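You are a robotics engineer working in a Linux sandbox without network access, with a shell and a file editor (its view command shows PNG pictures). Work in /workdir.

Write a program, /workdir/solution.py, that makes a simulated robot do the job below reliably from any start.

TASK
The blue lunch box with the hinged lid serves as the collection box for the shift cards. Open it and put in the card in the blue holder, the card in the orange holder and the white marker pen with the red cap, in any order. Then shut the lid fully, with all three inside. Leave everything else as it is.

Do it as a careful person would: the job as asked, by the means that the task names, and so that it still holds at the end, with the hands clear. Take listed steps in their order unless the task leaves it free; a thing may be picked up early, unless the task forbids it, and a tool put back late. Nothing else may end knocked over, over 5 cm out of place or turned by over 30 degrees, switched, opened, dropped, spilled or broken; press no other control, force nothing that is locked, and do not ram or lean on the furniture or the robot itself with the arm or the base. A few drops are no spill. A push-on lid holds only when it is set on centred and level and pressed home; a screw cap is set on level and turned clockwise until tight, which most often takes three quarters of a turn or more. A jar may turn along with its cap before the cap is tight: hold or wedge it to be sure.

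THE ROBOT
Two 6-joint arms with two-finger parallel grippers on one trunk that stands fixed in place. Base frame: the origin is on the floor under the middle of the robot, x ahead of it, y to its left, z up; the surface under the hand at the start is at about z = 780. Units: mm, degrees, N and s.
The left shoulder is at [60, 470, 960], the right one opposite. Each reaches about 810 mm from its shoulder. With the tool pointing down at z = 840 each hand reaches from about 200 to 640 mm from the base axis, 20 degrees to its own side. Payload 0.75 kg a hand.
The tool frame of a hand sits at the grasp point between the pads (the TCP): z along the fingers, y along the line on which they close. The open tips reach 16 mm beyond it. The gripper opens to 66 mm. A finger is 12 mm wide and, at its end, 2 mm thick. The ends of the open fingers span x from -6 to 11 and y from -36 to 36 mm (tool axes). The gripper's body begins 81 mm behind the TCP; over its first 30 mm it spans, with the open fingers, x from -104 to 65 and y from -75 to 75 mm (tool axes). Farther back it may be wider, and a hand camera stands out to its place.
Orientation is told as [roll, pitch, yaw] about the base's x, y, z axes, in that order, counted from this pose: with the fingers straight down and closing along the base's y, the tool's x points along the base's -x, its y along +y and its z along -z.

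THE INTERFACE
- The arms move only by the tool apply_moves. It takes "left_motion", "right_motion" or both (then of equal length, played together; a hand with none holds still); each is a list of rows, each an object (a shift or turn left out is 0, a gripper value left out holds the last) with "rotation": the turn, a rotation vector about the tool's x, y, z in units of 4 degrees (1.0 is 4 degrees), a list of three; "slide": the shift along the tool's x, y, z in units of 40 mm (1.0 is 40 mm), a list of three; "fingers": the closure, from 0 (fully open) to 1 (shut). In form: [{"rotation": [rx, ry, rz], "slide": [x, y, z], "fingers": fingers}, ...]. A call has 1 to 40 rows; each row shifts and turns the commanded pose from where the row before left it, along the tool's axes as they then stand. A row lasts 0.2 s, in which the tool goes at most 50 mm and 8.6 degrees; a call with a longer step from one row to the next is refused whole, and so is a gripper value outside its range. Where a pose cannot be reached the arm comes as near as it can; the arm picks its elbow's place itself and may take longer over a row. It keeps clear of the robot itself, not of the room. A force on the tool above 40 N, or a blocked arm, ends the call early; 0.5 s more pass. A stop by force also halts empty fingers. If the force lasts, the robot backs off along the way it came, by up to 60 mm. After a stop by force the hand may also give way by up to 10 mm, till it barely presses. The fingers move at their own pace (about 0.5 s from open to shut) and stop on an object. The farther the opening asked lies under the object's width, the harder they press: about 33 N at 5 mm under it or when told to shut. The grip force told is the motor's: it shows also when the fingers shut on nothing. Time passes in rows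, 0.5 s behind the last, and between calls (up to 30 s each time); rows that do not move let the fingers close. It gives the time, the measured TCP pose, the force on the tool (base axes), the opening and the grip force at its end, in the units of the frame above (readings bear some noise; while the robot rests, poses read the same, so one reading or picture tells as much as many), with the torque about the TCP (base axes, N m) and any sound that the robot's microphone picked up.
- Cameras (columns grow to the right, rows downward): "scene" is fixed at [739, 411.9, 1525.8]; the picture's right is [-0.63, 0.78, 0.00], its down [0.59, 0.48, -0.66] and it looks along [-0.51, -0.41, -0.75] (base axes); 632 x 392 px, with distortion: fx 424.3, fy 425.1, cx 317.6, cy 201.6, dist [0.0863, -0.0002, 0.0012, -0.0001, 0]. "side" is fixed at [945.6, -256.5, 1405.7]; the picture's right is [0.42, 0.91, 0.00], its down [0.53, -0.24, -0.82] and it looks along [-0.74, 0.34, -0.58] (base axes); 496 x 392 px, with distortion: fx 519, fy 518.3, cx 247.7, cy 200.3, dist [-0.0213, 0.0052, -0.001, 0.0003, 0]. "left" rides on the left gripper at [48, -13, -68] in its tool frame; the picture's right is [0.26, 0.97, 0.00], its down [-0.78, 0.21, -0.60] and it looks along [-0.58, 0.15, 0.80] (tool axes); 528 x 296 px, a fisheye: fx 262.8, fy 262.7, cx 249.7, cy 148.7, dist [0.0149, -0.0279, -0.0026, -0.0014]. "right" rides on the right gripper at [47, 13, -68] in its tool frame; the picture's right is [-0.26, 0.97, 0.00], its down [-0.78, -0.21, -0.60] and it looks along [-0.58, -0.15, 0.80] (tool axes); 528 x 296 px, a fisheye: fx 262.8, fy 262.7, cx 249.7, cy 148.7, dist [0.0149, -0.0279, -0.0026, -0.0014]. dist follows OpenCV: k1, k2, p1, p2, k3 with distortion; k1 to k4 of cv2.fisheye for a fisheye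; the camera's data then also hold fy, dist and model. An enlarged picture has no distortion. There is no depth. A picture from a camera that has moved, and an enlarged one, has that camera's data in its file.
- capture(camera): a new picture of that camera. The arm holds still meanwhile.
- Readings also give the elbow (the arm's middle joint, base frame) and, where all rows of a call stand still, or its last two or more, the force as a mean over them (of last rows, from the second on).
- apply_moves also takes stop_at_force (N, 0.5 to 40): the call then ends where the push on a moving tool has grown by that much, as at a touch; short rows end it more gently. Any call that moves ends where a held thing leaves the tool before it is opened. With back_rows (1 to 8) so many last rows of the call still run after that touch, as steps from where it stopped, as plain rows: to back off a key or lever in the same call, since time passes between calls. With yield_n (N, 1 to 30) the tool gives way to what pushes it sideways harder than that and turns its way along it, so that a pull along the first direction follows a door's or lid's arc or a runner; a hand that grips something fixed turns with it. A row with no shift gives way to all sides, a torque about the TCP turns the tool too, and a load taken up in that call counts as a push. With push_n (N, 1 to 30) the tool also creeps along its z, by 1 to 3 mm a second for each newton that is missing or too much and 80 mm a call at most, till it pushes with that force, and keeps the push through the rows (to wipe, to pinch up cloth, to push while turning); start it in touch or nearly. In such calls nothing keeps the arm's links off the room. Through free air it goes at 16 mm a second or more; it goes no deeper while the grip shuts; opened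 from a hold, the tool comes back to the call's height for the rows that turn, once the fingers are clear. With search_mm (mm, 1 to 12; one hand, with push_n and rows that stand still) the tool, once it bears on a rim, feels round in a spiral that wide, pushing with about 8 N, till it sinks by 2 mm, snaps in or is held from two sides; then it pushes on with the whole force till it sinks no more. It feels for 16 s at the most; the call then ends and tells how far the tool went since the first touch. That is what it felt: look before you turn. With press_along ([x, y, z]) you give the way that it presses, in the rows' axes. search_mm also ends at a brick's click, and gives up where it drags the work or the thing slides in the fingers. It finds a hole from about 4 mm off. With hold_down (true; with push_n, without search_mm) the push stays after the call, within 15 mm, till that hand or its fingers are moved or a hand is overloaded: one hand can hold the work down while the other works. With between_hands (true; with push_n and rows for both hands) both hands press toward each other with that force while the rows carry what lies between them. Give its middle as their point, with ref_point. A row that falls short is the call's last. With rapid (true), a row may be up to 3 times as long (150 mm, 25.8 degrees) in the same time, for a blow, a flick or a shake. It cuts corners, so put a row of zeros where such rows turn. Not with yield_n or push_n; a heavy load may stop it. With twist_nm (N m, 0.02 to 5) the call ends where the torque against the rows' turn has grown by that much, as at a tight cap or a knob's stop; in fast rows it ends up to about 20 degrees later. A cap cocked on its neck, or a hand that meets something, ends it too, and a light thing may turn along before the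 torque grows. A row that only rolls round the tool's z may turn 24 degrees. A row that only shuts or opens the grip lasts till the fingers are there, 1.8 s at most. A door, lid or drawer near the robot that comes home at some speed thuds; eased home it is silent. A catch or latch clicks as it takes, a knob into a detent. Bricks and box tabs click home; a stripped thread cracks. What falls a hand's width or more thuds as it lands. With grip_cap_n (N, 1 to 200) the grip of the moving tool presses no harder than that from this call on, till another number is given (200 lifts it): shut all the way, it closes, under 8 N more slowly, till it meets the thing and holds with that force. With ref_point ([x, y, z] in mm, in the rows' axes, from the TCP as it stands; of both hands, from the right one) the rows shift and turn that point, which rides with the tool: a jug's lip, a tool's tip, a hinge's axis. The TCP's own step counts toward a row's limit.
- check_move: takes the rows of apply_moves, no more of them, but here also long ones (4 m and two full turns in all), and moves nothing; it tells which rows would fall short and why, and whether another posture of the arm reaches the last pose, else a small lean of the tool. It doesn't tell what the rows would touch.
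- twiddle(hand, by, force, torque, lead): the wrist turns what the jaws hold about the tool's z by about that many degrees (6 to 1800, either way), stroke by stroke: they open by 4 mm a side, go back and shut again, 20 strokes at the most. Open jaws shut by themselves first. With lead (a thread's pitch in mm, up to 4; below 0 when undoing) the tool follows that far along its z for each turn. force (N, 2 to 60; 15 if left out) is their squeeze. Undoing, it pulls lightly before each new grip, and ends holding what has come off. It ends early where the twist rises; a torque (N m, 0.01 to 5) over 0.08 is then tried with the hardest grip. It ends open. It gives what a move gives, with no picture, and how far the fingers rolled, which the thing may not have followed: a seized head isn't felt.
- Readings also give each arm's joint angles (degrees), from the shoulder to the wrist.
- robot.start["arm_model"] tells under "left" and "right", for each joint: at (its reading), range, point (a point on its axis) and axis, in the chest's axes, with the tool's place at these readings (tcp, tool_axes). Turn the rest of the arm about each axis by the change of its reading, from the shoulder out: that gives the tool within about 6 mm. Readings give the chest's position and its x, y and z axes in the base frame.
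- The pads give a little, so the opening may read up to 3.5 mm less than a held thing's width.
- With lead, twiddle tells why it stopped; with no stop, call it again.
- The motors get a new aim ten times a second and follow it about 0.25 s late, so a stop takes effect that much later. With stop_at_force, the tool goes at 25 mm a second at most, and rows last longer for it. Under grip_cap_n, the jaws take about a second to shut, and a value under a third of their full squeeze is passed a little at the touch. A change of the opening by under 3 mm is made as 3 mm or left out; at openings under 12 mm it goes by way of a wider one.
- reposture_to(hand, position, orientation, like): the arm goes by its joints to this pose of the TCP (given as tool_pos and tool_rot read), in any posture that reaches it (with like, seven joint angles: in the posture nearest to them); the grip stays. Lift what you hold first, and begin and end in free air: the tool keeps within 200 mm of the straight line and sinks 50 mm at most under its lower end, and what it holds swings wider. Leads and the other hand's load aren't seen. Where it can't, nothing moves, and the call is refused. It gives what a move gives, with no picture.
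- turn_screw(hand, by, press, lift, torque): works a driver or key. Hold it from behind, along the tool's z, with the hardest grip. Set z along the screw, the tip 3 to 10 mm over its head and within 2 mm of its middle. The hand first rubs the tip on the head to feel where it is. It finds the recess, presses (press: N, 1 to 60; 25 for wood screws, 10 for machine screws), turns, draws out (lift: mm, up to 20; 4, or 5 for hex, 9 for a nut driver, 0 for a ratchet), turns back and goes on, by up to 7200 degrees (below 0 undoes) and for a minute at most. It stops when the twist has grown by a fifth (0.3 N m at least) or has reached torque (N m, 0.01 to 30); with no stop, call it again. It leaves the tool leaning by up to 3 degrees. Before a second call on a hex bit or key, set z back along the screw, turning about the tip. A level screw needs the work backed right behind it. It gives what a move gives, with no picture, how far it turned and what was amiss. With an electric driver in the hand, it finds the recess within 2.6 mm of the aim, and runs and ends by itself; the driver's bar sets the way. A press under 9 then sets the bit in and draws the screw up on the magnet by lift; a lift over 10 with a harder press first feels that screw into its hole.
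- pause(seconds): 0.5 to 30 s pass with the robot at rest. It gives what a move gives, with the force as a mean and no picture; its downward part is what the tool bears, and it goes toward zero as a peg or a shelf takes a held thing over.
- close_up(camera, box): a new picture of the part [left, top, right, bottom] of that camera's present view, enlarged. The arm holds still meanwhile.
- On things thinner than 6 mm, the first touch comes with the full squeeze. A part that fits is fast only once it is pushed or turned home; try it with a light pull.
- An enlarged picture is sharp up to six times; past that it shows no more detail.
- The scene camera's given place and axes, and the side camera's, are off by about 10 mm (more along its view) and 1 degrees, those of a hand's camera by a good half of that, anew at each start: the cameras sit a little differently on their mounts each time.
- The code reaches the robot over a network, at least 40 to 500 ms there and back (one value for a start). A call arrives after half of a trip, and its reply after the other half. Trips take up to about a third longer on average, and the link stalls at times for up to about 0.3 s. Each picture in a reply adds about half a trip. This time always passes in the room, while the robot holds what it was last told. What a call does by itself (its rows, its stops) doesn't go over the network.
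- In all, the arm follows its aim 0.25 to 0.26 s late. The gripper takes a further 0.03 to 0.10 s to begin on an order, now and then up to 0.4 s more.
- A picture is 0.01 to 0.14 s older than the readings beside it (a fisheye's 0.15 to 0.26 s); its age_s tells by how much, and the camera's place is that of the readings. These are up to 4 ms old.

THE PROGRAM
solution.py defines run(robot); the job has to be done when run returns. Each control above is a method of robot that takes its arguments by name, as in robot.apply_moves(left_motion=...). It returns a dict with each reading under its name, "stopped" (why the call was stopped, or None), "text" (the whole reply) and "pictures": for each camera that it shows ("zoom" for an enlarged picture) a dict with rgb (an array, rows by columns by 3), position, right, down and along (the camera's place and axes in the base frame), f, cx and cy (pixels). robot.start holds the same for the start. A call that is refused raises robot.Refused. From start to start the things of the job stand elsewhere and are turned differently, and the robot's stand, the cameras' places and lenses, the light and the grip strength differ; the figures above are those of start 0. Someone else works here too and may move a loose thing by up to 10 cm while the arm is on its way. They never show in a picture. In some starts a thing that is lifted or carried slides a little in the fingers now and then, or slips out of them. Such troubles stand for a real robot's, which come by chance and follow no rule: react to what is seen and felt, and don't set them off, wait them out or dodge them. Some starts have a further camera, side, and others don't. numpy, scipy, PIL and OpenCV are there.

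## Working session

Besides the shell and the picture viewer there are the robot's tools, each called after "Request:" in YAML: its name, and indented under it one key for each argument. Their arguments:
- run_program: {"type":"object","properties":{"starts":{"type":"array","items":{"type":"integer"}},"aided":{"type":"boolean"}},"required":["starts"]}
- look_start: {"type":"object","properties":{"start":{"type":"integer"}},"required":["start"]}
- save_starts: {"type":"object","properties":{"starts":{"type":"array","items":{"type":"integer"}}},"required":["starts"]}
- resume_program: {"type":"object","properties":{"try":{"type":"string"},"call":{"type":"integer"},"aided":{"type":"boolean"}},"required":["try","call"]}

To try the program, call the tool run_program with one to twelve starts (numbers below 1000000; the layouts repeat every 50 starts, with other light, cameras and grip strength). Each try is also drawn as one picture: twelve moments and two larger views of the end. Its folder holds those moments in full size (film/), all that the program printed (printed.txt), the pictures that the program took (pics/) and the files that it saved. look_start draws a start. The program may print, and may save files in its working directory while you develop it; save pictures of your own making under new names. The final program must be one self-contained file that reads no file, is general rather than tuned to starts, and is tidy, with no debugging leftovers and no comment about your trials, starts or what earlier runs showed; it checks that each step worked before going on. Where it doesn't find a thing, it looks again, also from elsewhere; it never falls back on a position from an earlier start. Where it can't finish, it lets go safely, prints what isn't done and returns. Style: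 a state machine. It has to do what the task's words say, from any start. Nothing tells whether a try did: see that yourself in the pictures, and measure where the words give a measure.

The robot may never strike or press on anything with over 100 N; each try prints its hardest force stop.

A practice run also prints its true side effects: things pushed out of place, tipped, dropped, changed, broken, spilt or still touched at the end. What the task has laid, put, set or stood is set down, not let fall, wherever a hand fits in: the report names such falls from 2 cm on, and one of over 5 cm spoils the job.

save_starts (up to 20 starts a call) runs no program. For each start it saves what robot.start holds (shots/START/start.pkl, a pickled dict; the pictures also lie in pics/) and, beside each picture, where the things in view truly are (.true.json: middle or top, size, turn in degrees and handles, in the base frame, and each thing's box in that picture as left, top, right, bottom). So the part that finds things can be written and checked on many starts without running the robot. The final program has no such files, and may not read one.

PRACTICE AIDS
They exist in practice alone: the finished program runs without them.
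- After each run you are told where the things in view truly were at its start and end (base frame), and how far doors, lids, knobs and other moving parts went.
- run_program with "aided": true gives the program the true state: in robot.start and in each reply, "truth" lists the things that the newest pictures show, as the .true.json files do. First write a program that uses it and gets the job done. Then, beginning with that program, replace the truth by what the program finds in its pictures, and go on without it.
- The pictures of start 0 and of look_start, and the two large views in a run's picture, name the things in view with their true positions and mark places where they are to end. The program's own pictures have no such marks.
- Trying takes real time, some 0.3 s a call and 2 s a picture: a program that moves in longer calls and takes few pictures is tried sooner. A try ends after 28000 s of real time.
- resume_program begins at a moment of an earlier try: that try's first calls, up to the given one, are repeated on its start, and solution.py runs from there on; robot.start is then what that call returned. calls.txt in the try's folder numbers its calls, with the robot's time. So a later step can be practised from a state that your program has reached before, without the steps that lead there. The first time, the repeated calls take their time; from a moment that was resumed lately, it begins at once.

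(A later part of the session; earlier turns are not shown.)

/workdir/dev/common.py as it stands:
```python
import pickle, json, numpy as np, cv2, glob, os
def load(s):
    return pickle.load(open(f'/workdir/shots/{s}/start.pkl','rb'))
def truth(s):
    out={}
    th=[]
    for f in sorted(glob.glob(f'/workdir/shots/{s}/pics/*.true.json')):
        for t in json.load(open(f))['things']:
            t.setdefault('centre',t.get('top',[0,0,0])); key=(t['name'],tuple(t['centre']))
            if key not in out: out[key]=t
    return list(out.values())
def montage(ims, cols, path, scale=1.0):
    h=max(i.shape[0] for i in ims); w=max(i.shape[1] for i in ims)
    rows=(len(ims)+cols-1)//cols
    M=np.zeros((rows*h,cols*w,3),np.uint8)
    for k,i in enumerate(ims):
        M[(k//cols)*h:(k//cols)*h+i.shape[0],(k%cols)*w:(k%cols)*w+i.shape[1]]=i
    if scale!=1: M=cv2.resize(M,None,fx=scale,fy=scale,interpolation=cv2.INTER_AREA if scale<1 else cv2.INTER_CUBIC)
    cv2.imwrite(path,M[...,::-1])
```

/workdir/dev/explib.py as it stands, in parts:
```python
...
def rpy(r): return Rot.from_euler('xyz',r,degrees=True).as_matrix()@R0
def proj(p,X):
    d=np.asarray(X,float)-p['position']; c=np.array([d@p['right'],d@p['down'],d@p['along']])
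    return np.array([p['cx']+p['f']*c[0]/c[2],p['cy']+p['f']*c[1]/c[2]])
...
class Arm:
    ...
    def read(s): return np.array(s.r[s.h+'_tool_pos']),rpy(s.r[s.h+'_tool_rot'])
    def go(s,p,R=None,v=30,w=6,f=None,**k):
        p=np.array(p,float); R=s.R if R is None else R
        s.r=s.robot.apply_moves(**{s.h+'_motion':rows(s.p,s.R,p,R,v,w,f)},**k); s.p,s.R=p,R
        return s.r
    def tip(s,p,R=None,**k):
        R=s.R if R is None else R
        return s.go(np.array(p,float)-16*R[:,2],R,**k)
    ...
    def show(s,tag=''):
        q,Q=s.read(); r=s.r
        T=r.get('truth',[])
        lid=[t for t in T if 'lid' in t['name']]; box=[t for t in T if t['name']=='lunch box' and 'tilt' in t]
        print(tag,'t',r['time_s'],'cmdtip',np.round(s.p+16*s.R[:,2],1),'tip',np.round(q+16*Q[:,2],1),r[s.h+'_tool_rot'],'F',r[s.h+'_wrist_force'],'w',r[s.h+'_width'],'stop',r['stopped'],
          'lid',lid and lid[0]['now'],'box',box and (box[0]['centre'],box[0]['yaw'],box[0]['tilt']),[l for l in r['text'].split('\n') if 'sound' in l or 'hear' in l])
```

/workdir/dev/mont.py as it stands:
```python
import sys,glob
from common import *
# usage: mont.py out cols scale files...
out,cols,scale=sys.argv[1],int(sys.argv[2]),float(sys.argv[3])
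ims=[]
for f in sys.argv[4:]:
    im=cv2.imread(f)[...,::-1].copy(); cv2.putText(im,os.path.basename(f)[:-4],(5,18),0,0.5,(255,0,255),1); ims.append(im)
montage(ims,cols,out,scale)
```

View /workdir/tmp/a.png

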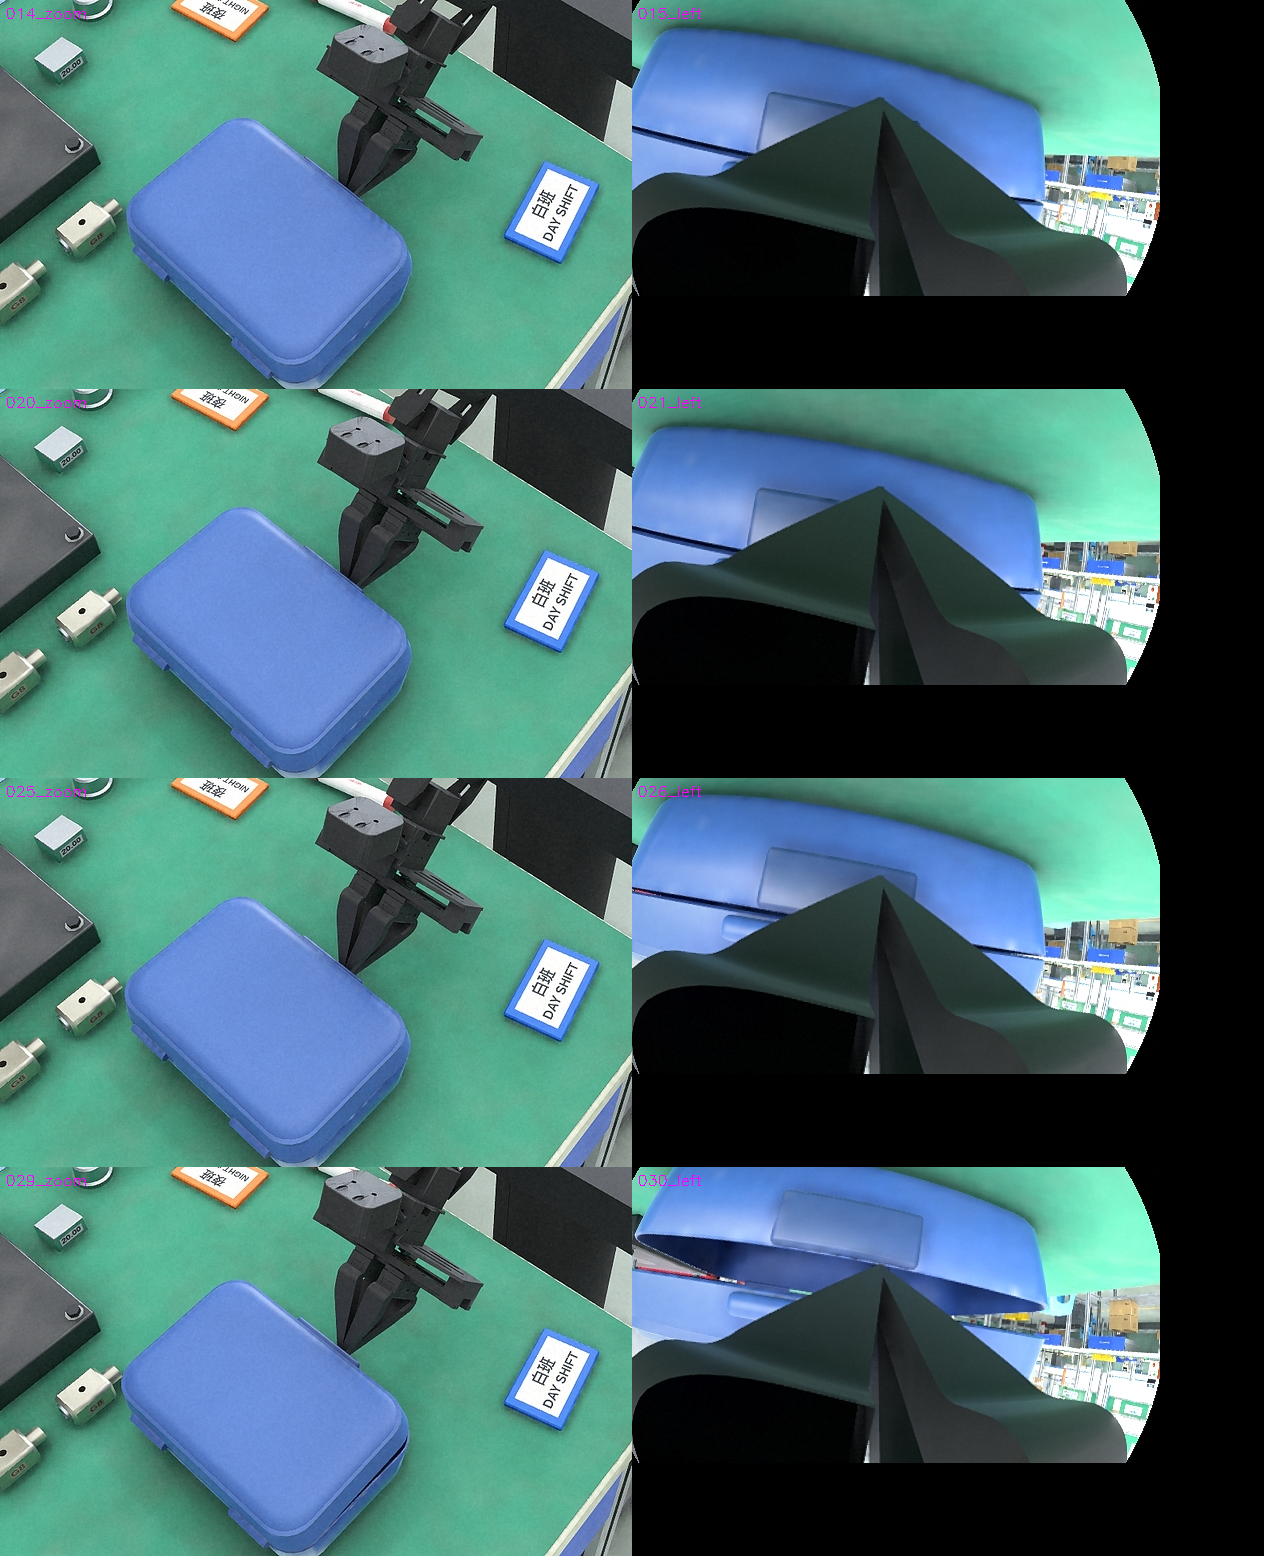

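```bash
cd /workdir; cat > dev/kin.py <<'EOF'
import numpy as np
from scipy.spatial.transform import Rotation as Rot
UPPER=np.hypot(300,60); BEND=np.arctan2(60,300); FORE=300.; HAND=199.8
SIDE={'left':1,'right':-1}
def rx(a): c,s=np.cos(a),np.sin(a); return np.array([[1,0,0],[0,c,-s],[0,s,c]])
def ry(a): c,s=np.cos(a),np.sin(a); return np.array([[c,0,s],[0,1,0],[-s,0,c]])
def rz(a): c,s=np.cos(a),np.sin(a); return np.array([[c,-s,0],[s,c,0],[0,0,1]])
def fk(h,q):
    s=SIDE[h]; q=np.radians(q); S=np.array([60,470*s,960.])
    A=rz(-s*q[0]); E=S+A@ry(q[1]+BEND)@[0,0,UPPER]
    B=A@ry(q[1]+q[2]); W=E+B[:,2]*FORE
    R=B@rz(-s*q[3])@ry(q[4])@rz(-s*q[5])
    return W+R[:,2]*HAND,R,E,W
def ik(h,p,R,flip=False):
    s=SIDE[h]; S=np.array([60,470*s,960.]); W=p-R[:,2]*HAND-S
    az=np.arctan2(W[1],W[0]); r=np.hypot(W[0],W[1]); d=np.linalg.norm(W)
    c=(d*d-UPPER**2-FORE**2)/(2*UPPER*FORE)
    if c>1: return None
    e=np.arccos(c); a=np.arctan2(r,W[2])-np.arctan2(FORE*np.sin(e),UPPER+FORE*np.cos(e))
    q1=a-BEND; q2=e+BEND
    M=(rz(az)@ry(q1+q2)).T@R
    b=np.arccos(np.clip(M[2,2],-1,1)); al=np.arctan2(M[1,2],M[0,2]); ga=np.arctan2(M[2,1],-M[2,0])
    return np.degrees([-s*az,q1,q2,-s*al,b,-s*ga])
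EOF
cd dev; python3 -c "
from kin import *; from common import *; from explib import rpy
np.set_printoptions(precision=2,suppress=True)
for s in range(5):
    d=load(s)
    for h in SIDE:
        q=np.delete(d['arm_model'][h]['at'],2); p,R,E,W=fk(h,q)
        print(h,p-d[h+'_tool_pos'],E-d[h+'_elbow'],np.degrees(Rot.from_matrix(R@rpy(d[h+'_tool_rot']).T).as_rotvec()), ik(h,np.array(d[h+'_tool_pos']),rpy(d[h+'_tool_rot']))-q)
print(fk('left',[64.1, 36.2, 94.9, -73.3, 49.9, 115.3])[0], ik('left',np.array([418.7, 66.6, 852.1]),rpy([1.9, -53.9, -1.4])))
print(fk('left',[58.0, 37.8, 86.7, -34.9, 46.4, 80.5])[0],[408.4, 69.3, 814.8])
"
cd ..; cat dev/explib.py > solution.py; cat >> solution.py <<'EOF'
def run(robot):
    L=Arm(robot,'left');Rr=Arm(robot,'right')
    Rr.go([280,-330,1080.])
    def pic():
        u=proj(robot.start['pictures']['side'],[490,66,880])
        robot.capture(camera='scene')
    R=rpy([0,-55,0])
    L.tip([420,66,900],R,f=1);L.show()
    def hook():
        L.tip([435,66,810],R,v=15);L.show()
        L.tip([466,66,810],R,v=5);L.show()
    def arc(a,r=134,d=-3):
        a=np.radians(a); return np.array([602-r*np.cos(a)+d*np.sin(a),66,824+r*np.sin(a)+d*np.cos(a)+18])
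    hook()
    for a in [5,10]: L.tip(arc(a),v=6);L.show()
    for a in [15,20,25]: L.tip(arc(a,120),v=6);L.show()
    pic()
    L.tip(arc(15,120),v=6);L.show()
    L.tip(arc(10,120),v=6);L.show()
    for a in [20,30,40,50]: L.tip(arc(a,115),v=6);L.show()
    pic()
    L.tip(arc(30,115),v=10);L.show()
    for a in [40,50,60,70]: L.tip(arc(a,110),v=6);L.show()
    L.tip(arc(50,110),v=10);L.show()
    for a in [60,70,75,80,85,90,95,100]: L.tip(arc(a,105),v=6);L.show()
    pic()
    L.tip([480,100,960],v=20);L.show()
    u=proj(robot.start['pictures']['scene'],[560,66,880])
    robot.close_up(camera='scene',box=[int(u[0]-110),int(u[1]-80),int(u[0]+110),int(u[1]+90)])
    L.tip([480,66,960],rpy([0,0,0]),f=0,v=20);L.show()
    robot.capture(camera='left')
    L.tip([360,200,1000],v=30)
    robot.close_up(camera='scene',box=[int(u[0]-110),int(u[1]-80),int(u[0]+110),int(u[1]+90)])
    u=proj(robot.start['pictures']['side'],[560,66,880])
    robot.close_up(camera='side',box=[int(u[0]-110),int(u[1]-110),int(u[0]+110),int(u[1]+90)])
    # joint friction data
    rng=np.random.default_rng(0); log=[]
    for A,base in [(L,[380,280,930]),(Rr,[330,-150,930])]:
        A.tip(np.array(base)+[0,0,60],rpy([0,0,0]))
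        for k in range(8):
            p=np.array(base)+rng.uniform(-1,1,3)*[70,70,30]; R=rpy([rng.uniform(-25,25),rng.uniform(-30,10),rng.uniform(-40,40)])
            for j in range(8):
                A.go(p,R,v=30 if j==0 else 10)
                log.append((A.h,A.p,A.R,{k:v for k,v in A.r.items() if k not in('text','pictures','truth')}))
                if j!=1:
                    p=p+rng.normal(0,5,3); R=Rot.from_rotvec(rng.normal(0,0.015,3)).as_matrix()@R
        A.tip(np.array(base)+[-50,0,120],rpy([0,0,0]))
    pickle.dump(log,open('fric.pkl','wb'))
EOF
```

```text
left [ 0.06 -0.22 -0.07] [ 0.06 -0.59  0.16] [-0.02  0.07 -0.01] [ 0.03 -0.06  0.07 -0.07 -0.03  0.03]
right [ 0.39  0.63 -0.25] [0.35 0.55 0.21] [0.03 0.07 0.03] [ 0.04 -0.19  0.24 -0.08 -0.07  0.05]
left [ 0.2  -0.44 -0.18] [ 0.48 -0.28 -0.65] [ 0.04 -0.   -0.07] [-0.03 -0.11  0.12  0.03 -0.03  0.04]
right [ 0.26  0.38 -0.21] [-0.15  0.42 -0.49] [-0.02  0.07  0.05] [ 0.03 -0.13  0.15 -0.05 -0.07  0.08]
left [ 0.22 -0.37 -0.03] [ 0.44 -0.94  0.24] [ 0.01  0.   -0.07] [-0.   -0.11  0.16  0.   -0.06  0.07]
right [ 0.23  0.43 -0.1 ] [ 0.03  0.34 -0.34] [0.02 0.01 0.06] [ 0.01 -0.1   0.12 -0.02 -0.01  0.06]
left [ 0.28 -0.34 -0.12] [-0.05 -0.45  0.15] [-0.01  0.03 -0.05] [ 0.02 -0.09  0.1  -0.03 -0.02  0.08]
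right [ 0.27  0.4  -0.2 ] [0.16 0.67 0.37] [0.05 0.03 0.  ] [ 0.03 -0.08  0.07 -0.05  0.04  0.02]
left [ 0.22 -0.25 -0.04] [ 0.62 -0.81  0.25] [-0.02  0.03 -0.03] [ 0.02 -0.07  0.08 -0.04 -0.02  0.04]
right [ 0.18  0.32 -0.33] [-0.18  0.33 -0.7 ] [0.05 0.03 0.08] [ 0.02 -0.05  0.02 -0.05  0.06  0.09]
[418.72  66.37 851.74] [ 64.09  36.13  94.96 -73.31  49.91 115.33]
[408.34  68.76 814.51] [408.4, 69.3, 814.8]
```

Request:
run_program:
  starts: [0]
  aided: true

```text
start 0: the program crashed; ended at 55 s after 39 calls; force stops 0; side effects: lunch box was pushed out of place; picture: runs/006_start0/film.png
truly, at the start (base frame, mm): second lunch box lid middle [524.0, 66.0, 847.0], turned to -0.0 degrees (shut 0.0, open 105.0); shift card holder middle [343.0, 211.0, 783.0], turned -168.0 degrees; shift card holder middle [367.0, -190.0, 783.0], turned -82.0 degrees; marker pen middle [287.0, -99.0, 789.0], turned -80.0 degrees; steel hob knob middle [349.0, -292.0, 792.0], turned 176.0 degrees; steel hob knob middle [401.0, -291.0, 792.0], turned -180.0 degrees; lunch box middle [527.0, 66.0, 801.0], turned -90.0 degrees; steel hob knob middle [448.0, -292.0, 792.0], turned -177.0 degrees; height gauge set key middle [650.0, -181.0, 977.0], slid to -0.0 (shut 0.0, open 5.0); height gauge plunger middle [650.0, -210.0, 1004.0], slid to -0.0 (shut 0.0, open 60.0); 20 mm gauge block middle [515.0, -250.0, 790.0], turned -176.0 degrees; drilled valve casting middle [607.0, -79.0, 792.0], turned 180.0 degrees
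truly, at the end (base frame, mm): second lunch box lid middle [634.0, 62.0, 847.0], turned to -0.0 degrees (shut 0.0, open 105.0); shift card holder middle [343.0, 211.0, 783.0], turned -168.0 degrees; lunch box top [636.0, 62.0, 784.0], turned -105.0 degrees; shift card holder middle [367.0, -190.0, 783.0], turned -82.0 degrees; marker pen middle [287.0, -99.0, 789.0], turned -80.0 degrees; steel hob knob middle [349.0, -292.0, 792.0], turned 176.0 degrees; steel hob knob middle [401.0, -291.0, 792.0], turned -180.0 degrees; steel hob knob middle [448.0, -292.0, 792.0], turned -177.0 degrees; lunch box middle [636.0, 62.0, 801.0], turned -105.0 degrees; 20 mm gauge block middle [515.0, -250.0, 790.0], turned -176.0 degrees; cotton rag middle [487.0, -452.0, 781.0], its own corners [[621.0, -364.0, 781.0], [364.0, -359.0, 782.0], [357.0, -531.0, 781.0], [613.0, -536.0, 781.0]], 100% lying open; height gauge plunger middle [650.0, -210.0, 1004.0], slid to -0.0 (shut 0.0, open 60.0); main bench right drawer middle [570.0, 164.0, 666.0], slid to 0.0 (shut 0.0, open 320.0); height gauge set key middle [650.0, -181.0, 977.0], slid to -0.0 (shut 0.0, open 5.0); drilled valve casting middle [607.0, -79.0, 792.0], turned 180.0 degrees
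truly, parts that move: second lunch box lid turns from 0 (shut) to 105 (open) degrees: -0 at the start, -0 to 60.8 on the way, -0 at the end; height gauge set key slides from 0 (shut) to 5 (open) mm: -0 at the start, -0 to -0 on the way, -0 at the end; height gauge plunger slides from 0 (shut) to 60 (open) mm: -0 at the start, -0 to -0 on the way, -0 at the end; main bench right drawer slides from 0 (shut) to 320 (open) mm: 0 at the start, 0 to 0 on the way, 0 at the end
24.3] tip [527.9  67.3 907.3] [1.5, -53.7, -0.7] F [12.7, -17.3, -4.0] w 0.0 stop None lid 33.6 box ([574.0, 62.0, 801.0], -93.0, 0) []
 t 37.1 cmdtip [546.9  66.  931.4] tip [541.   66.7 922.5] [0.8, -54.1, -0.4] F [-9.0, 10.0, -2.2] w 0.0 stop None lid 41.5 box ([574.0, 62.0, 801.0], -93.0, 0) []
 t 38.7 cmdtip [563.3  66.  939.6] tip [558.4  66.2 939.4] [-0.5, -54.7, 0.6] F [-14.1, 15.8, 0.4] w 0.0 stop None lid 51.3 box ([574.0, 62.0, 801.0], -93.0, 0) []
 t 39.9 cmdtip [571.9  66.  942.6] tip [568.2  65.3 945.4] [-0.8, -54.8, 0.6] F [-16.0, 16.3, 0.0] w 0.0 stop None lid 55.6 box ([575.0, 62.0, 801.0], -93.0, 0) []
 t 41.0 cmdtip [580.8  66.  944.9] tip [576.3  63.9 949.5] [-1.2, -54.9, 0.8] F [-16.9, 17.2, 2.1] w 0.0 stop None lid 58.9 box ([577.0, 61.0, 801.0], -93.0, 0) []
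 t 42.1 cmdtip [589.9  66.  946.3] tip [585.1  64.3 950.5] [-1.1, -55.0, 0.7] F [-17.2, 18.5, 1.3] w 0.0 stop None lid 60.0 box ([584.0, 61.0, 801.0], -94.0, 0) []
 t 43.3 cmdtip [599.  66. 947.] tip [594.1  63.5 950.8] [-1.3, -55.0, 0.8] F [-18.2, 18.7, -0.6] w 0.0 stop None lid 60.0 box ([592.0, 60.0, 802.0], -95.0, 0) []
 t 44.5 cmdtip [608.2  66.  946.9] tip [603.6  63.1 952.5] [-1.5, -55.1, 0.8] F [-19.1, 18.4, 2.0] w 0.0 stop None lid 60.8 box ([595.0, 60.0, 804.0], -95.0, 2) []
 t 45.6 cmdtip [617.3  66.  945.9] tip [612.9  62.7 951.3] [-1.4, -55.1, 0.8] F [-19.5, 20.9, 0.6] w 0.0 stop None lid 53.1 box ([601.0, 60.0, 812.0], -96.0, 10) []
 t 48.4 cmdtip [480. 100. 960.] tip [479.7  97.9 946.8] [0.9, -53.9, -0.5] F [11.8, -15.2, -3.7] w 0.0 stop None lid -0.0 box ([636.0, 62.0, 801.0], -105.0, 0) ['heard: click']
 t 51.6 cmdtip [480.  66. 960.] tip [477.5  67.4 958.2] [0.0, -5.0, 0.2] F [-1.4, -0.4, 2.2] w 66.1 stop None lid -0.0 box ([636.0, 62.0, 801.0], -105.0, 0) []
Traceback (most recent call last):
  File "solution.py", line 75, in run
    robot.close_up(camera='side',box=[int(u[0]-110),int(u[1]-110),int(u[0]+110),int(u[1]+90)])
    ~~~~~~~~~~~~~~^^^^^^^^^^^^^^^^^^^^^^^^^^^^^^^^^^^^^^^^^^^^^^^^^^^^^^^^^^^^^^^^^^^^^^^^^^^^
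Refused: 399 is not a number from 0 to 392
```

```bash
cd /workdir/dev; cut -c1-200 ../runs/006_start0/printed.txt | head -22; P=../runs/006_start0/pics; ls $P/*.png
```

```text
 t 5.2 cmdtip [420.  66. 900.] tip [420.9  67.4 906. ] [-1.1, -54.6, 1.6] F [-2.0, 2.3, 4.8] w 0.0 stop None lid -0.0 box ([527.0, 66.0, 801.0], -90.0, 0) []
 t 7.4 cmdtip [435.  66. 810.] tip [433.9  66.5 813. ] [-0.1, -54.6, 0.5] F [-7.9, 13.1, 6.7] w 0.0 stop None lid -0.0 box ([527.0, 66.0, 801.0], -90.0, 0) []
 t 9.6 cmdtip [466.  66. 810.] tip [461.7  66.  813.5] [-0.3, -54.7, 0.4] F [-10.3, 14.6, 5.5] w 0.0 stop None lid -0.0 box ([529.0, 66.0, 801.0], -90.0, 0) []
 t 11.7 cmdtip [468.2  66.  850.7] tip [461.8  68.9 826.5] [2.7, -53.4, -2.2] F [-1.7, 4.2, -9.7] w 0.0 stop None lid 1.8 box ([531.0, 66.0, 801.0], -91.0, 0) []
 t 12.9 cmdtip [469.5  66.  862.3] tip [464.2  67.9 839.4] [2.7, -53.5, -2.4] F [-2.0, 2.5, -9.6] w 0.0 stop None lid 7.1 box ([531.0, 66.0, 801.0], -90.0, 0) []
 t 14.2 cmdtip [485.3  66.  870.2] tip [479.2  70.  849.8] [2.8, -53.7, -2.1] F [-4.0, 2.9, -7.2] w 0.0 stop None lid 11.5 box ([543.0, 66.0, 801.0], -92.0, 0) []
 t 15.4 cmdtip [488.2  66.  880.2] tip [482.9  68.5 857.7] [2.8, -53.5, -2.3] F [-2.4, 2.3, -8.8] w 0.0 stop None lid 14.8 box ([545.0, 65.0, 801.0], -91.0, 0) []
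 t 16.6 cmdtip [492.  66. 890.] tip [485.8  67.3 867.2] [2.6, -53.4, -2.3] F [-1.1, 2.7, -9.6] w 0.0 stop None lid 18.7 box ([545.0, 65.0, 801.0], -91.0, 0) []
 t 18.5 cmdtip [485.3  66.  870.2] tip [485.5  65.9 868.7] [-0.4, -54.7, 0.9] F [5.3, -8.3, 1.5] w 0.0 stop None lid 18.7 box ([546.0, 65.0, 801.0], -91.0, 0) []
 t 19.6 cmdtip [483.3  66.  859.9] tip [485.   65.9 867.2] [-1.7, -55.2, 2.0] F [2.6, -4.8, 4.9] w 0.0 stop None lid 18.0 box ([546.0, 65.0, 801.0], -91.0, 0) []
 t 21.2 cmdtip [492.9  66.  878.5] tip [487.3  67.7 866.7] [1.2, -54.1, -0.9] F [-8.0, 8.5, -2.3] w 0.0 stop None lid 18.5 box ([547.0, 65.0, 801.0], -91.0, 0) []
 t 22.8 cmdtip [500.9  66.  896.9] tip [494.2  65.7 875.2] [2.3, -53.5, -2.1] F [-3.0, 4.3, -8.9] w 0.0 stop None lid 22.1 box ([550.0, 64.0, 801.0], -91.0, 0) []
 t 24.3 cmdtip [512.   66.  913.6] tip [505.4  66.9 889. ] [2.5, -53.3, -2.2] F [-1.4, 1.2, -9.4] w 0.0 stop None lid 28.1 box ([555.0, 64.0, 801.0], -92.0, 0) []
 t 25.9 cmdtip [525.8  66.  928.2] tip [520.   65.8 906. ] [2.2, -53.4, -2.0] F [-3.7, 2.8, -7.9] w 0.0 stop None lid 36.7 box ([557.0, 63.0, 801.0], -92.0, 0) []
 t 27.8 cmdtip [500.9  66.  896.9] tip [501.1  68.1 885.7] [1.1, -54.0, -0.2] F [8.8, -15.0, -3.5] w 0.0 stop None lid 24.7 box ([557.0, 63.0, 801.0], -92.0, 0) []
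 t 29.4 cmdtip [515.8  66.  910.4] tip [509.5  67.1 894.7] [1.7, -53.8, -1.3] F [-5.9, 6.6, -5.2] w 0.0 stop None lid 28.2 box ([562.0, 62.0, 801.0], -92.0, 0) []
 t 30.9 cmdtip [529.   66.  924.3] tip [522.8  65.4 909.9] [1.3, -53.8, -1.2] F [-6.9, 6.8, -5.3] w 0.0 stop None lid 35.9 box ([564.0, 62.0, 801.0], -92.0, 0) []
 t 32.5 cmdtip [544.4  66.  935.8] tip [538.8  65.7 928.2] [0.2, -54.2, -0.3] F [-10.5, 12.1, -3.4] w 0.0 stop None lid 46.1 box ([564.0, 62.0, 801.0], -92.0, 0) []
 t 34.0 cmdtip [561.6  66.  944.3] tip [556.8  64.9 945.7] [-1.0, -54.8, 0.6] F [-15.2, 17.4, -0.4] w 0.0 stop None lid 55.7 box ([564.0, 62.0, 801.0], -92.0, 0) []
 t 35.6 cmdtip [529.   66.  924.3] tip [527.9  67.3 907.3] [1.5, -53.7, -0.7] F [12.7, -17.3, -4.0] w 0.0 stop None lid 33.6 box ([574.0, 62.0, 801.0], -93.0, 0) []
 t 37.1 cmdtip [546.9  66.  931.4] tip [541.   66.7 922.5] [0.8, -54.1, -0.4] F [-9.0, 10.0, -2.2] w 0.0 stop None lid 41.5 box ([574.0, 62.0, 801.0], -93.0, 0) []
 t 38.7 cmdtip [563.3  66.  939.6] tip [558.4  66.2 939.4] [-0.5, -54.7, 0.6] F [-14.1, 15.8, 0.4] w 0.0 stop None lid 51.3 box ([574.0, 62.0, 801.0], -93.0, 0) []
../runs/006_start0/pics/000_left.png
../runs/006_start0/pics/000_right.png
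../runs/006_start0/pics/000_scene.png
../runs/006_start0/pics/000_side.png
../runs/006_start0/pics/012_scene.png
../runs/006_start0/pics/020_scene.png
../runs/006_start0/pics/038_scene.png
../runs/006_start0/pics/040_zoom.png
../runs/006_start0/pics/043_left.png
../runs/006_start0/pics/045_zoom.png
```

View /workdir/runs/006_start0/film.png

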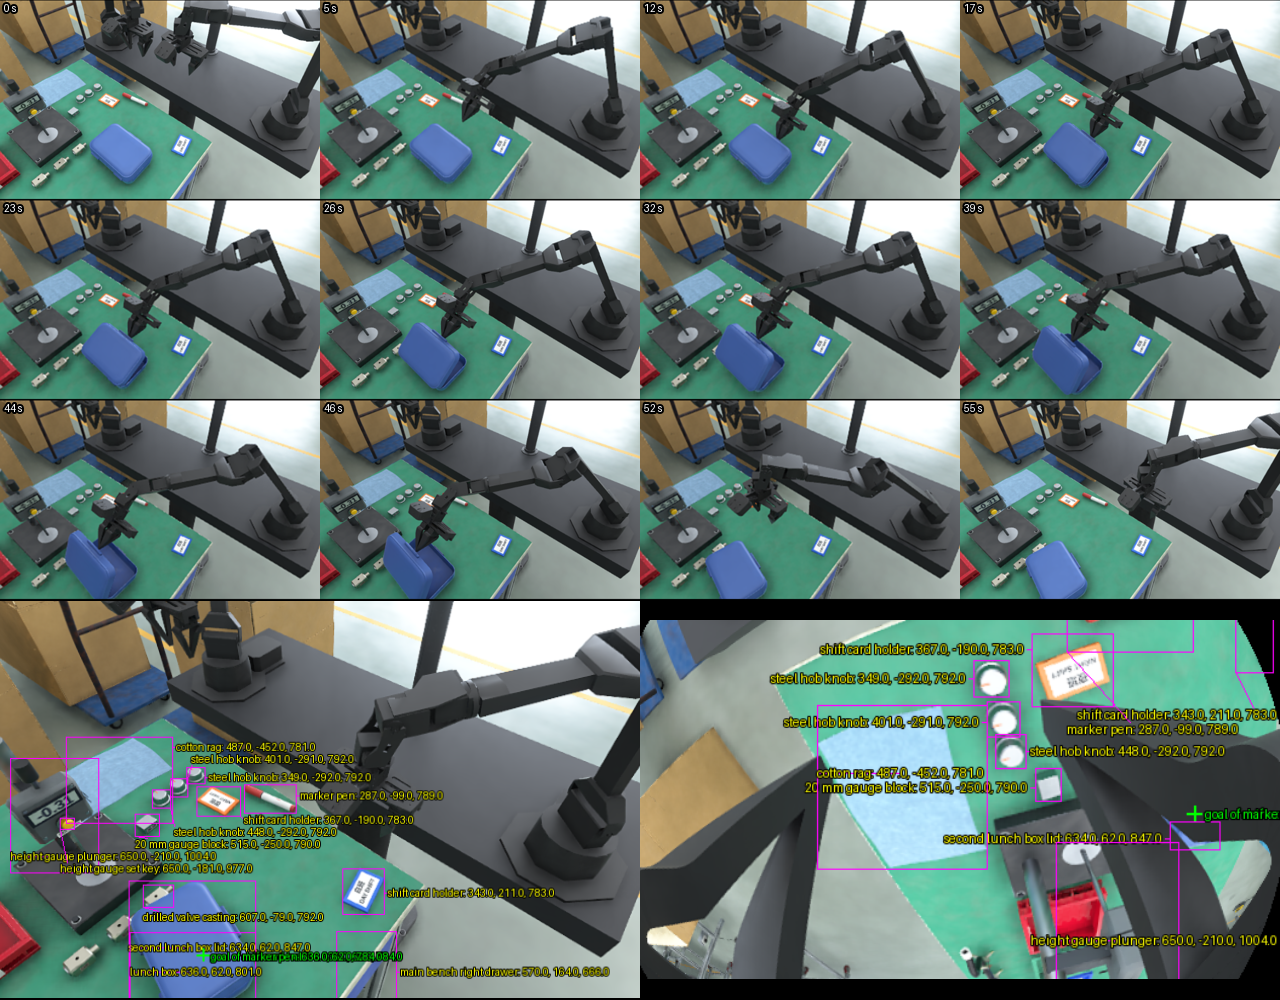

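```bash
cd /workdir; cat dev/explib.py > solution.py; cat >> solution.py <<'EOF'
def zoom(robot,cam,X,hw,hh):
    p=robot.start['pictures'][cam]; u=proj(p,X); H,W=p['rgb'].shape[:2]
    return robot.close_up(camera=cam,box=[int(np.clip(u[0]-hw,0,W)),int(np.clip(u[1]-hh,0,H)),int(np.clip(u[0]+hw,0,W)),int(np.clip(u[1]+hh,0,H))])
def run(robot):
    L=Arm(robot,'left');Rr=Arm(robot,'right')
    Rr.go([280,-330,1080.])
    # gripper seen square on from the scene camera
    cam=robot.start['pictures']['scene']; P=np.array([480,120,960.])
    v=cam['position']-P; v/=np.linalg.norm(v)
    z=np.array([0.8,-0.5,0]); z=z-v*(z@v); z/=np.linalg.norm(z)
    keep=[]
    for f,k in [(0,0),(1,0),(0,1),(1,1),(0,-1)]:
        x=-v; y=np.cross(z,x); R=np.c_[x,y,z]@Rot.from_euler('z',90*k,degrees=True).as_matrix()
        L.go(P,R,f=f); L.go(P,R,f=f); L.show()
        r=zoom(robot,'scene',P-z*90,120,100); keep.append((L.read(),r['pictures']['zoom']))
        if k==0:
            r=zoom(robot,'scene',P-z*20,55,45); keep.append((L.read(),r['pictures']['zoom']))
    pickle.dump(keep,open('grip.pkl','wb'))
    L.go([380,150,950],rpy([0,0,0]),f=0)
    robot.close_up(camera='left',box=[60,40,220,160]); robot.close_up(camera='left',box=[290,90,450,210])
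    rng=np.random.default_rng(0); log=[]
    for A,base in [(L,[400,250,950]),(Rr,[330,-100,950])]:
        A.tip(np.array(base)+[0,0,60],rpy([0,0,0]))
        for k in range(8):
            p=np.array(base)+rng.uniform(-1,1,3)*[70,70,30]; R=rpy([rng.uniform(-25,25),rng.uniform(-30,10),rng.uniform(-40,40)])
            for j in range(8):
                A.go(p,R,v=30 if j==0 else 10)
                log.append((A.h,A.p,A.R,{k:v for k,v in A.r.items() if k not in('text','pictures','truth')}))
                if j!=0:
                    p=p+rng.normal(0,5,3); R=Rot.from_rotvec(rng.normal(0,0.015,3)).as_matrix()@R
        A.tip([300,SIDE[A.h]*330,1050],rpy([0,0,0]))
    pickle.dump(log,open('fric.pkl','wb'))
SIDE={'left':1,'right':-1}
EOF
```

```text
(no output)
```

Request:
run_program:
  starts: [0]
  aided: true

```text
start 0: the program ran to its end; ended at 189 s after 153 calls; force stops 0; side effects: none; picture: runs/007_start0/film.png
truly, at the start (base frame, mm): second lunch box lid middle [524.0, 66.0, 847.0], turned to -0.0 degrees (shut 0.0, open 105.0); shift card holder middle [343.0, 211.0, 783.0], turned -168.0 degrees; shift card holder middle [367.0, -190.0, 783.0], turned -82.0 degrees; marker pen middle [287.0, -99.0, 789.0], turned -80.0 degrees; steel hob knob middle [349.0, -292.0, 792.0], turned 176.0 degrees; steel hob knob middle [401.0, -291.0, 792.0], turned -180.0 degrees; lunch box middle [527.0, 66.0, 801.0], turned -90.0 degrees; steel hob knob middle [448.0, -292.0, 792.0], turned -177.0 degrees; height gauge set key middle [650.0, -181.0, 977.0], slid to -0.0 (shut 0.0, open 5.0); height gauge plunger middle [650.0, -210.0, 1004.0], slid to -0.0 (shut 0.0, open 60.0); 20 mm gauge block middle [515.0, -250.0, 790.0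], turned -176.0 degrees; drilled valve casting middle [607.0, -79.0, 792.0], turned 180.0 degrees
truly, at the end (base frame, mm): second lunch box lid middle [524.0, 66.0, 847.0], turned to -0.0 degrees (shut 0.0, open 105.0); shift card holder middle [343.0, 211.0, 783.0], turned -168.0 degrees; shift card holder middle [367.0, -190.0, 783.0], turned -82.0 degrees; marker pen middle [287.0, -99.0, 789.0], turned -80.0 degrees; steel hob knob middle [349.0, -292.0, 792.0], turned 176.0 degrees; steel hob knob middle [401.0, -291.0, 792.0], turned -180.0 degrees; steel hob knob middle [448.0, -292.0, 792.0], turned -177.0 degrees; 20 mm gauge block middle [515.0, -250.0, 790.0], turned -176.0 degrees; cotton rag middle [487.0, -452.0, 781.0], its own corners [[621.0, -364.0, 781.0], [364.0, -359.0, 782.0], [357.0, -531.0, 781.0], [613.0, -536.0, 781.0]], 100% lying open; height gauge plunger middle [650.0, -210.0, 1004.0], slid to -0.0 (shut 0.0, open 60.0); height gauge set key middle [650.0, -181.0, 977.0], slid to -0.0 (shut 0.0, open 5.0)
truly, parts that move: second lunch box lid turns from 0 (shut) to 105 (open) degrees: -0 at the start, -0 to -0 on the way, -0 at the end; height gauge set key slides from 0 (shut) to 5 (open) mm: -0 at the start, -0 to -0 on the way, -0 at the end; height gauge plunger slides from 0 (shut) to 60 (open) mm: -0 at the start, -0 to -0 on the way, -0 at the end; main bench right drawer slides from 0 (shut) to 320 (open) mm: 0 at the start, 0 to 0 on the way, 0 at the end
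 t 6.8 cmdtip [493.1 110.8 958.8] tip [441.3 111.2 988.3] [-52.1, -48.7, 24.8] F [2.1, -1.5, 5.6] w 66.1 stop None lid -0.0 box ([527.0, 66.0, 801.0], -90.0, 0) []
 t 9.8 cmdtip [493.1 110.8 958.8] tip [442.1 112.1 987.3] [-52.0, -48.8, 24.7] F [0.0, 0.6, 4.4] w 0.0 stop None lid -0.0 box ([527.0, 66.0, 801.0], -90.0, 0) []
 t 15.3 cmdtip [493.1 110.8 958.8] tip [441.5 112.5 984.8] [61.3, -31.2, -108.6] F [-1.0, 4.1, 4.7] w 65.5 stop None lid -0.0 box ([527.0, 66.0, 801.0], -90.0, 0) []
 t 18.0 cmdtip [493.1 110.8 958.8] tip [441.2 112.6 984.5] [61.2, -31.3, -108.5] F [-4.7, 5.2, 2.3] w 0.0 stop None lid -0.0 box ([527.0, 66.0, 801.0], -90.0, 0) []
 t 23.5 cmdtip [493.1 110.8 958.8] tip [440.7 113.5 980.6] [-53.6, -43.6, 29.0] F [-5.7, 7.5, 0.1] w 65.8 stop None lid -0.0 box ([527.0, 66.0, 801.0], -90.0, 0) []
```

```bash
cd /workdir/dev; P=../runs/007_start0/pics; ls $P/*.png ../runs/007_start0; python3 mont.py ../tmp/a.png 3 1 $(ls $P/*zoom.png)
```

```text
../runs/007_start0/pics/000_left.png
../runs/007_start0/pics/000_right.png
../runs/007_start0/pics/000_scene.png
../runs/007_start0/pics/000_side.png
../runs/007_start0/pics/005_zoom.png
../runs/007_start0/pics/006_zoom.png
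../runs/007_start0/pics/009_zoom.png
../runs/007_start0/pics/010_zoom.png
../runs/007_start0/pics/014_zoom.png
../runs/007_start0/pics/017_zoom.png
../runs/007_start0/pics/021_zoom.png
../runs/007_start0/pics/024_zoom.png
../runs/007_start0/pics/025_zoom.png

../runs/007_start0:
calls.txt
film
film.png
fric.pkl
grip.pkl
pics
printed.txt
solution.py
```

View /workdir/tmp/a.png

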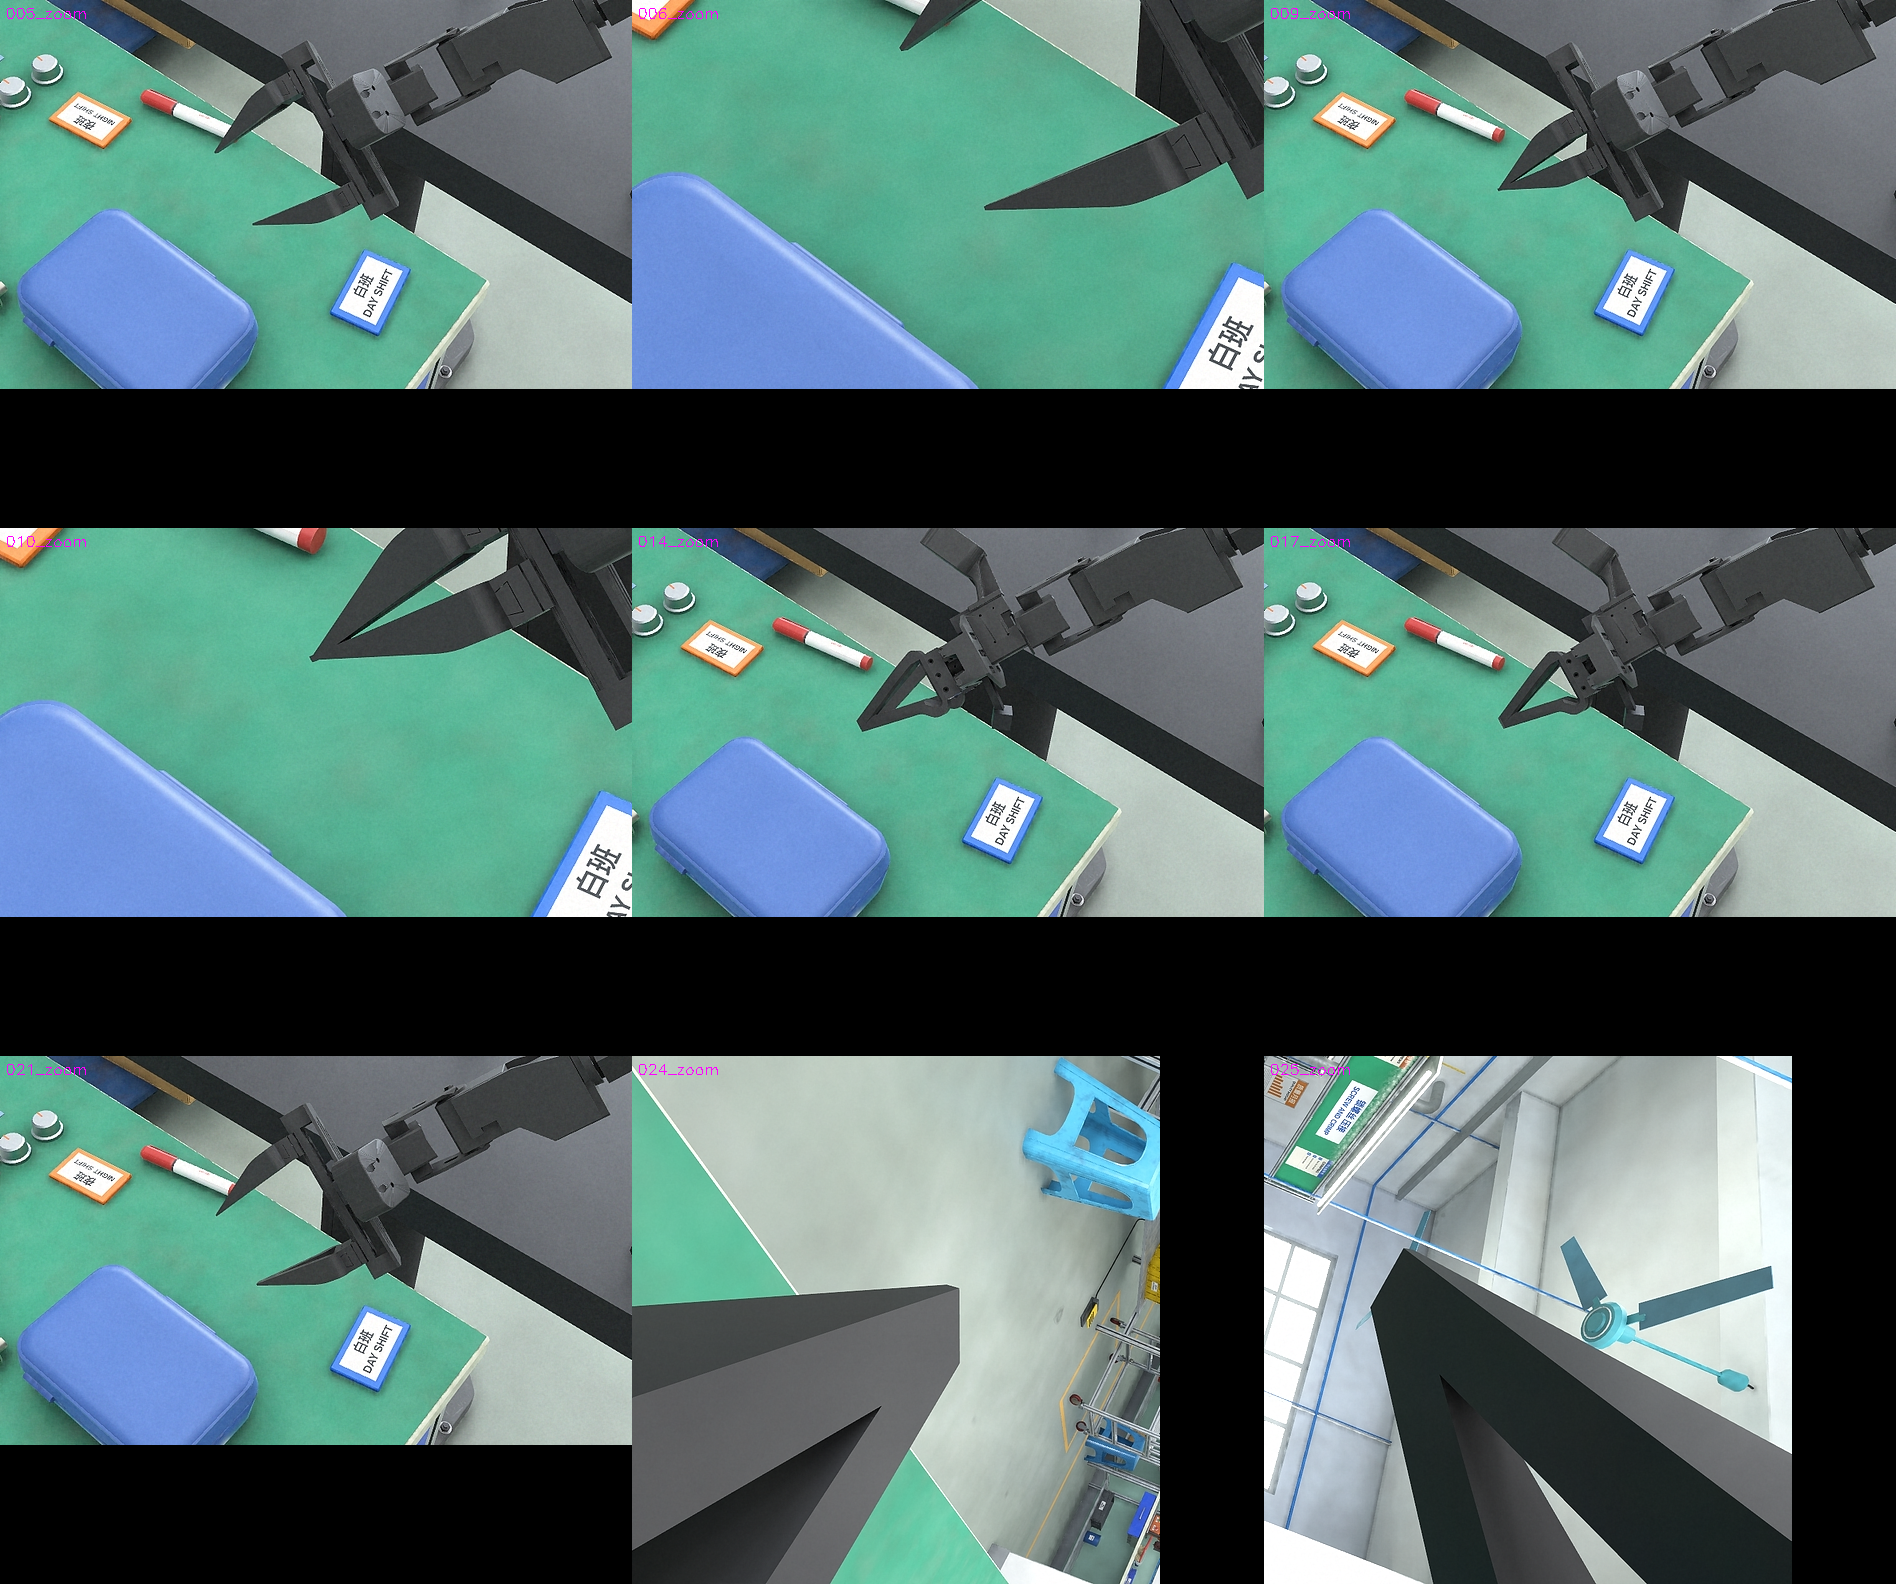

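```bash
cd /workdir/dev; cat > g1.py <<'EOF'
from common import *; from kin import *
K=pickle.load(open('../runs/007_start0/grip.pkl','rb'))
def pr(p,X):
    d=X-p['position']; return np.stack([p['cx']+p['f']*(d@p['right'])/(d@p['along']),p['cy']+p['f']*(d@p['down'])/(d@p['along'])],-1)
ims=[]
for i,(ax,off) in [(0,(1,0)),(2,(1,0)),(5,(0,0))]:
    (p,R),pic=K[i]
    print(R.T@(pic['position']-p))
    S=3; a=np.arange(-120,120,1/S); z=np.arange(-230,50,1/S)
    A,Z=np.meshgrid(a,z); X=p+A[...,None]*R[:,ax]+Z[...,None]*R[:,2]
    u=pr(pic,X).astype(np.float32); im=cv2.remap(pic['rgb'],u[...,0],u[...,1],cv2.INTER_CUBIC)
    im=(255*(im/255.)**0.6).astype(np.uint8)
    for v in range(-120,120,20): cv2.line(im,((v+120)*S,0),((v+120)*S,2000),(255,255,0),1); cv2.putText(im,str(v),((v+120)*S,12),0,0.4,(255,0,0))
    for v in range(-220,50,20): cv2.line(im,(0,(v+230)*S),(2000,(v+230)*S),(255,255,0),1); cv2.putText(im,str(v),(0,(v+230)*S),0,0.4,(255,0,0))
    ims.append(im)
montage(ims,3,'../tmp/a.png',0.9)
log=pickle.load(open('../runs/007_start0/fric.pkl','rb'))
np.set_printoptions(precision=2,suppress=True,linewidth=200)
prev=None
for h,p,R,r in log:
    if h!='right': continue
    qc=ik(h,p,R); q=ik(h,np.array(r[h+'_tool_pos']),Rot.from_euler('xyz',r[h+'_tool_rot'],degrees=True).as_matrix()@np.diag([-1.,1,-1]))
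    if prev is not None: print('dc',qc-prev[0],' lag',qc-q,' dq',q-prev[1])
    prev=(qc,q)
EOF
python3 g1.py | head -44
```

```text
[-665.39331733   45.99911962 -135.83149211]
[-665.34442749   45.97394943 -136.2364077 ]
[  42.0866284   667.83214508 -137.28904437]Traceback (most recent call last):
  File "/workdir/dev/g1.py", line 23, in <module>
    if prev is not None: print('dc',qc-prev[0],' lag',qc-q,' dq',q-prev[1])
                                    ~~^~~~~~~~
TypeError: unsupported operand type(s) for -: 'NoneType' and 'NoneType'
```

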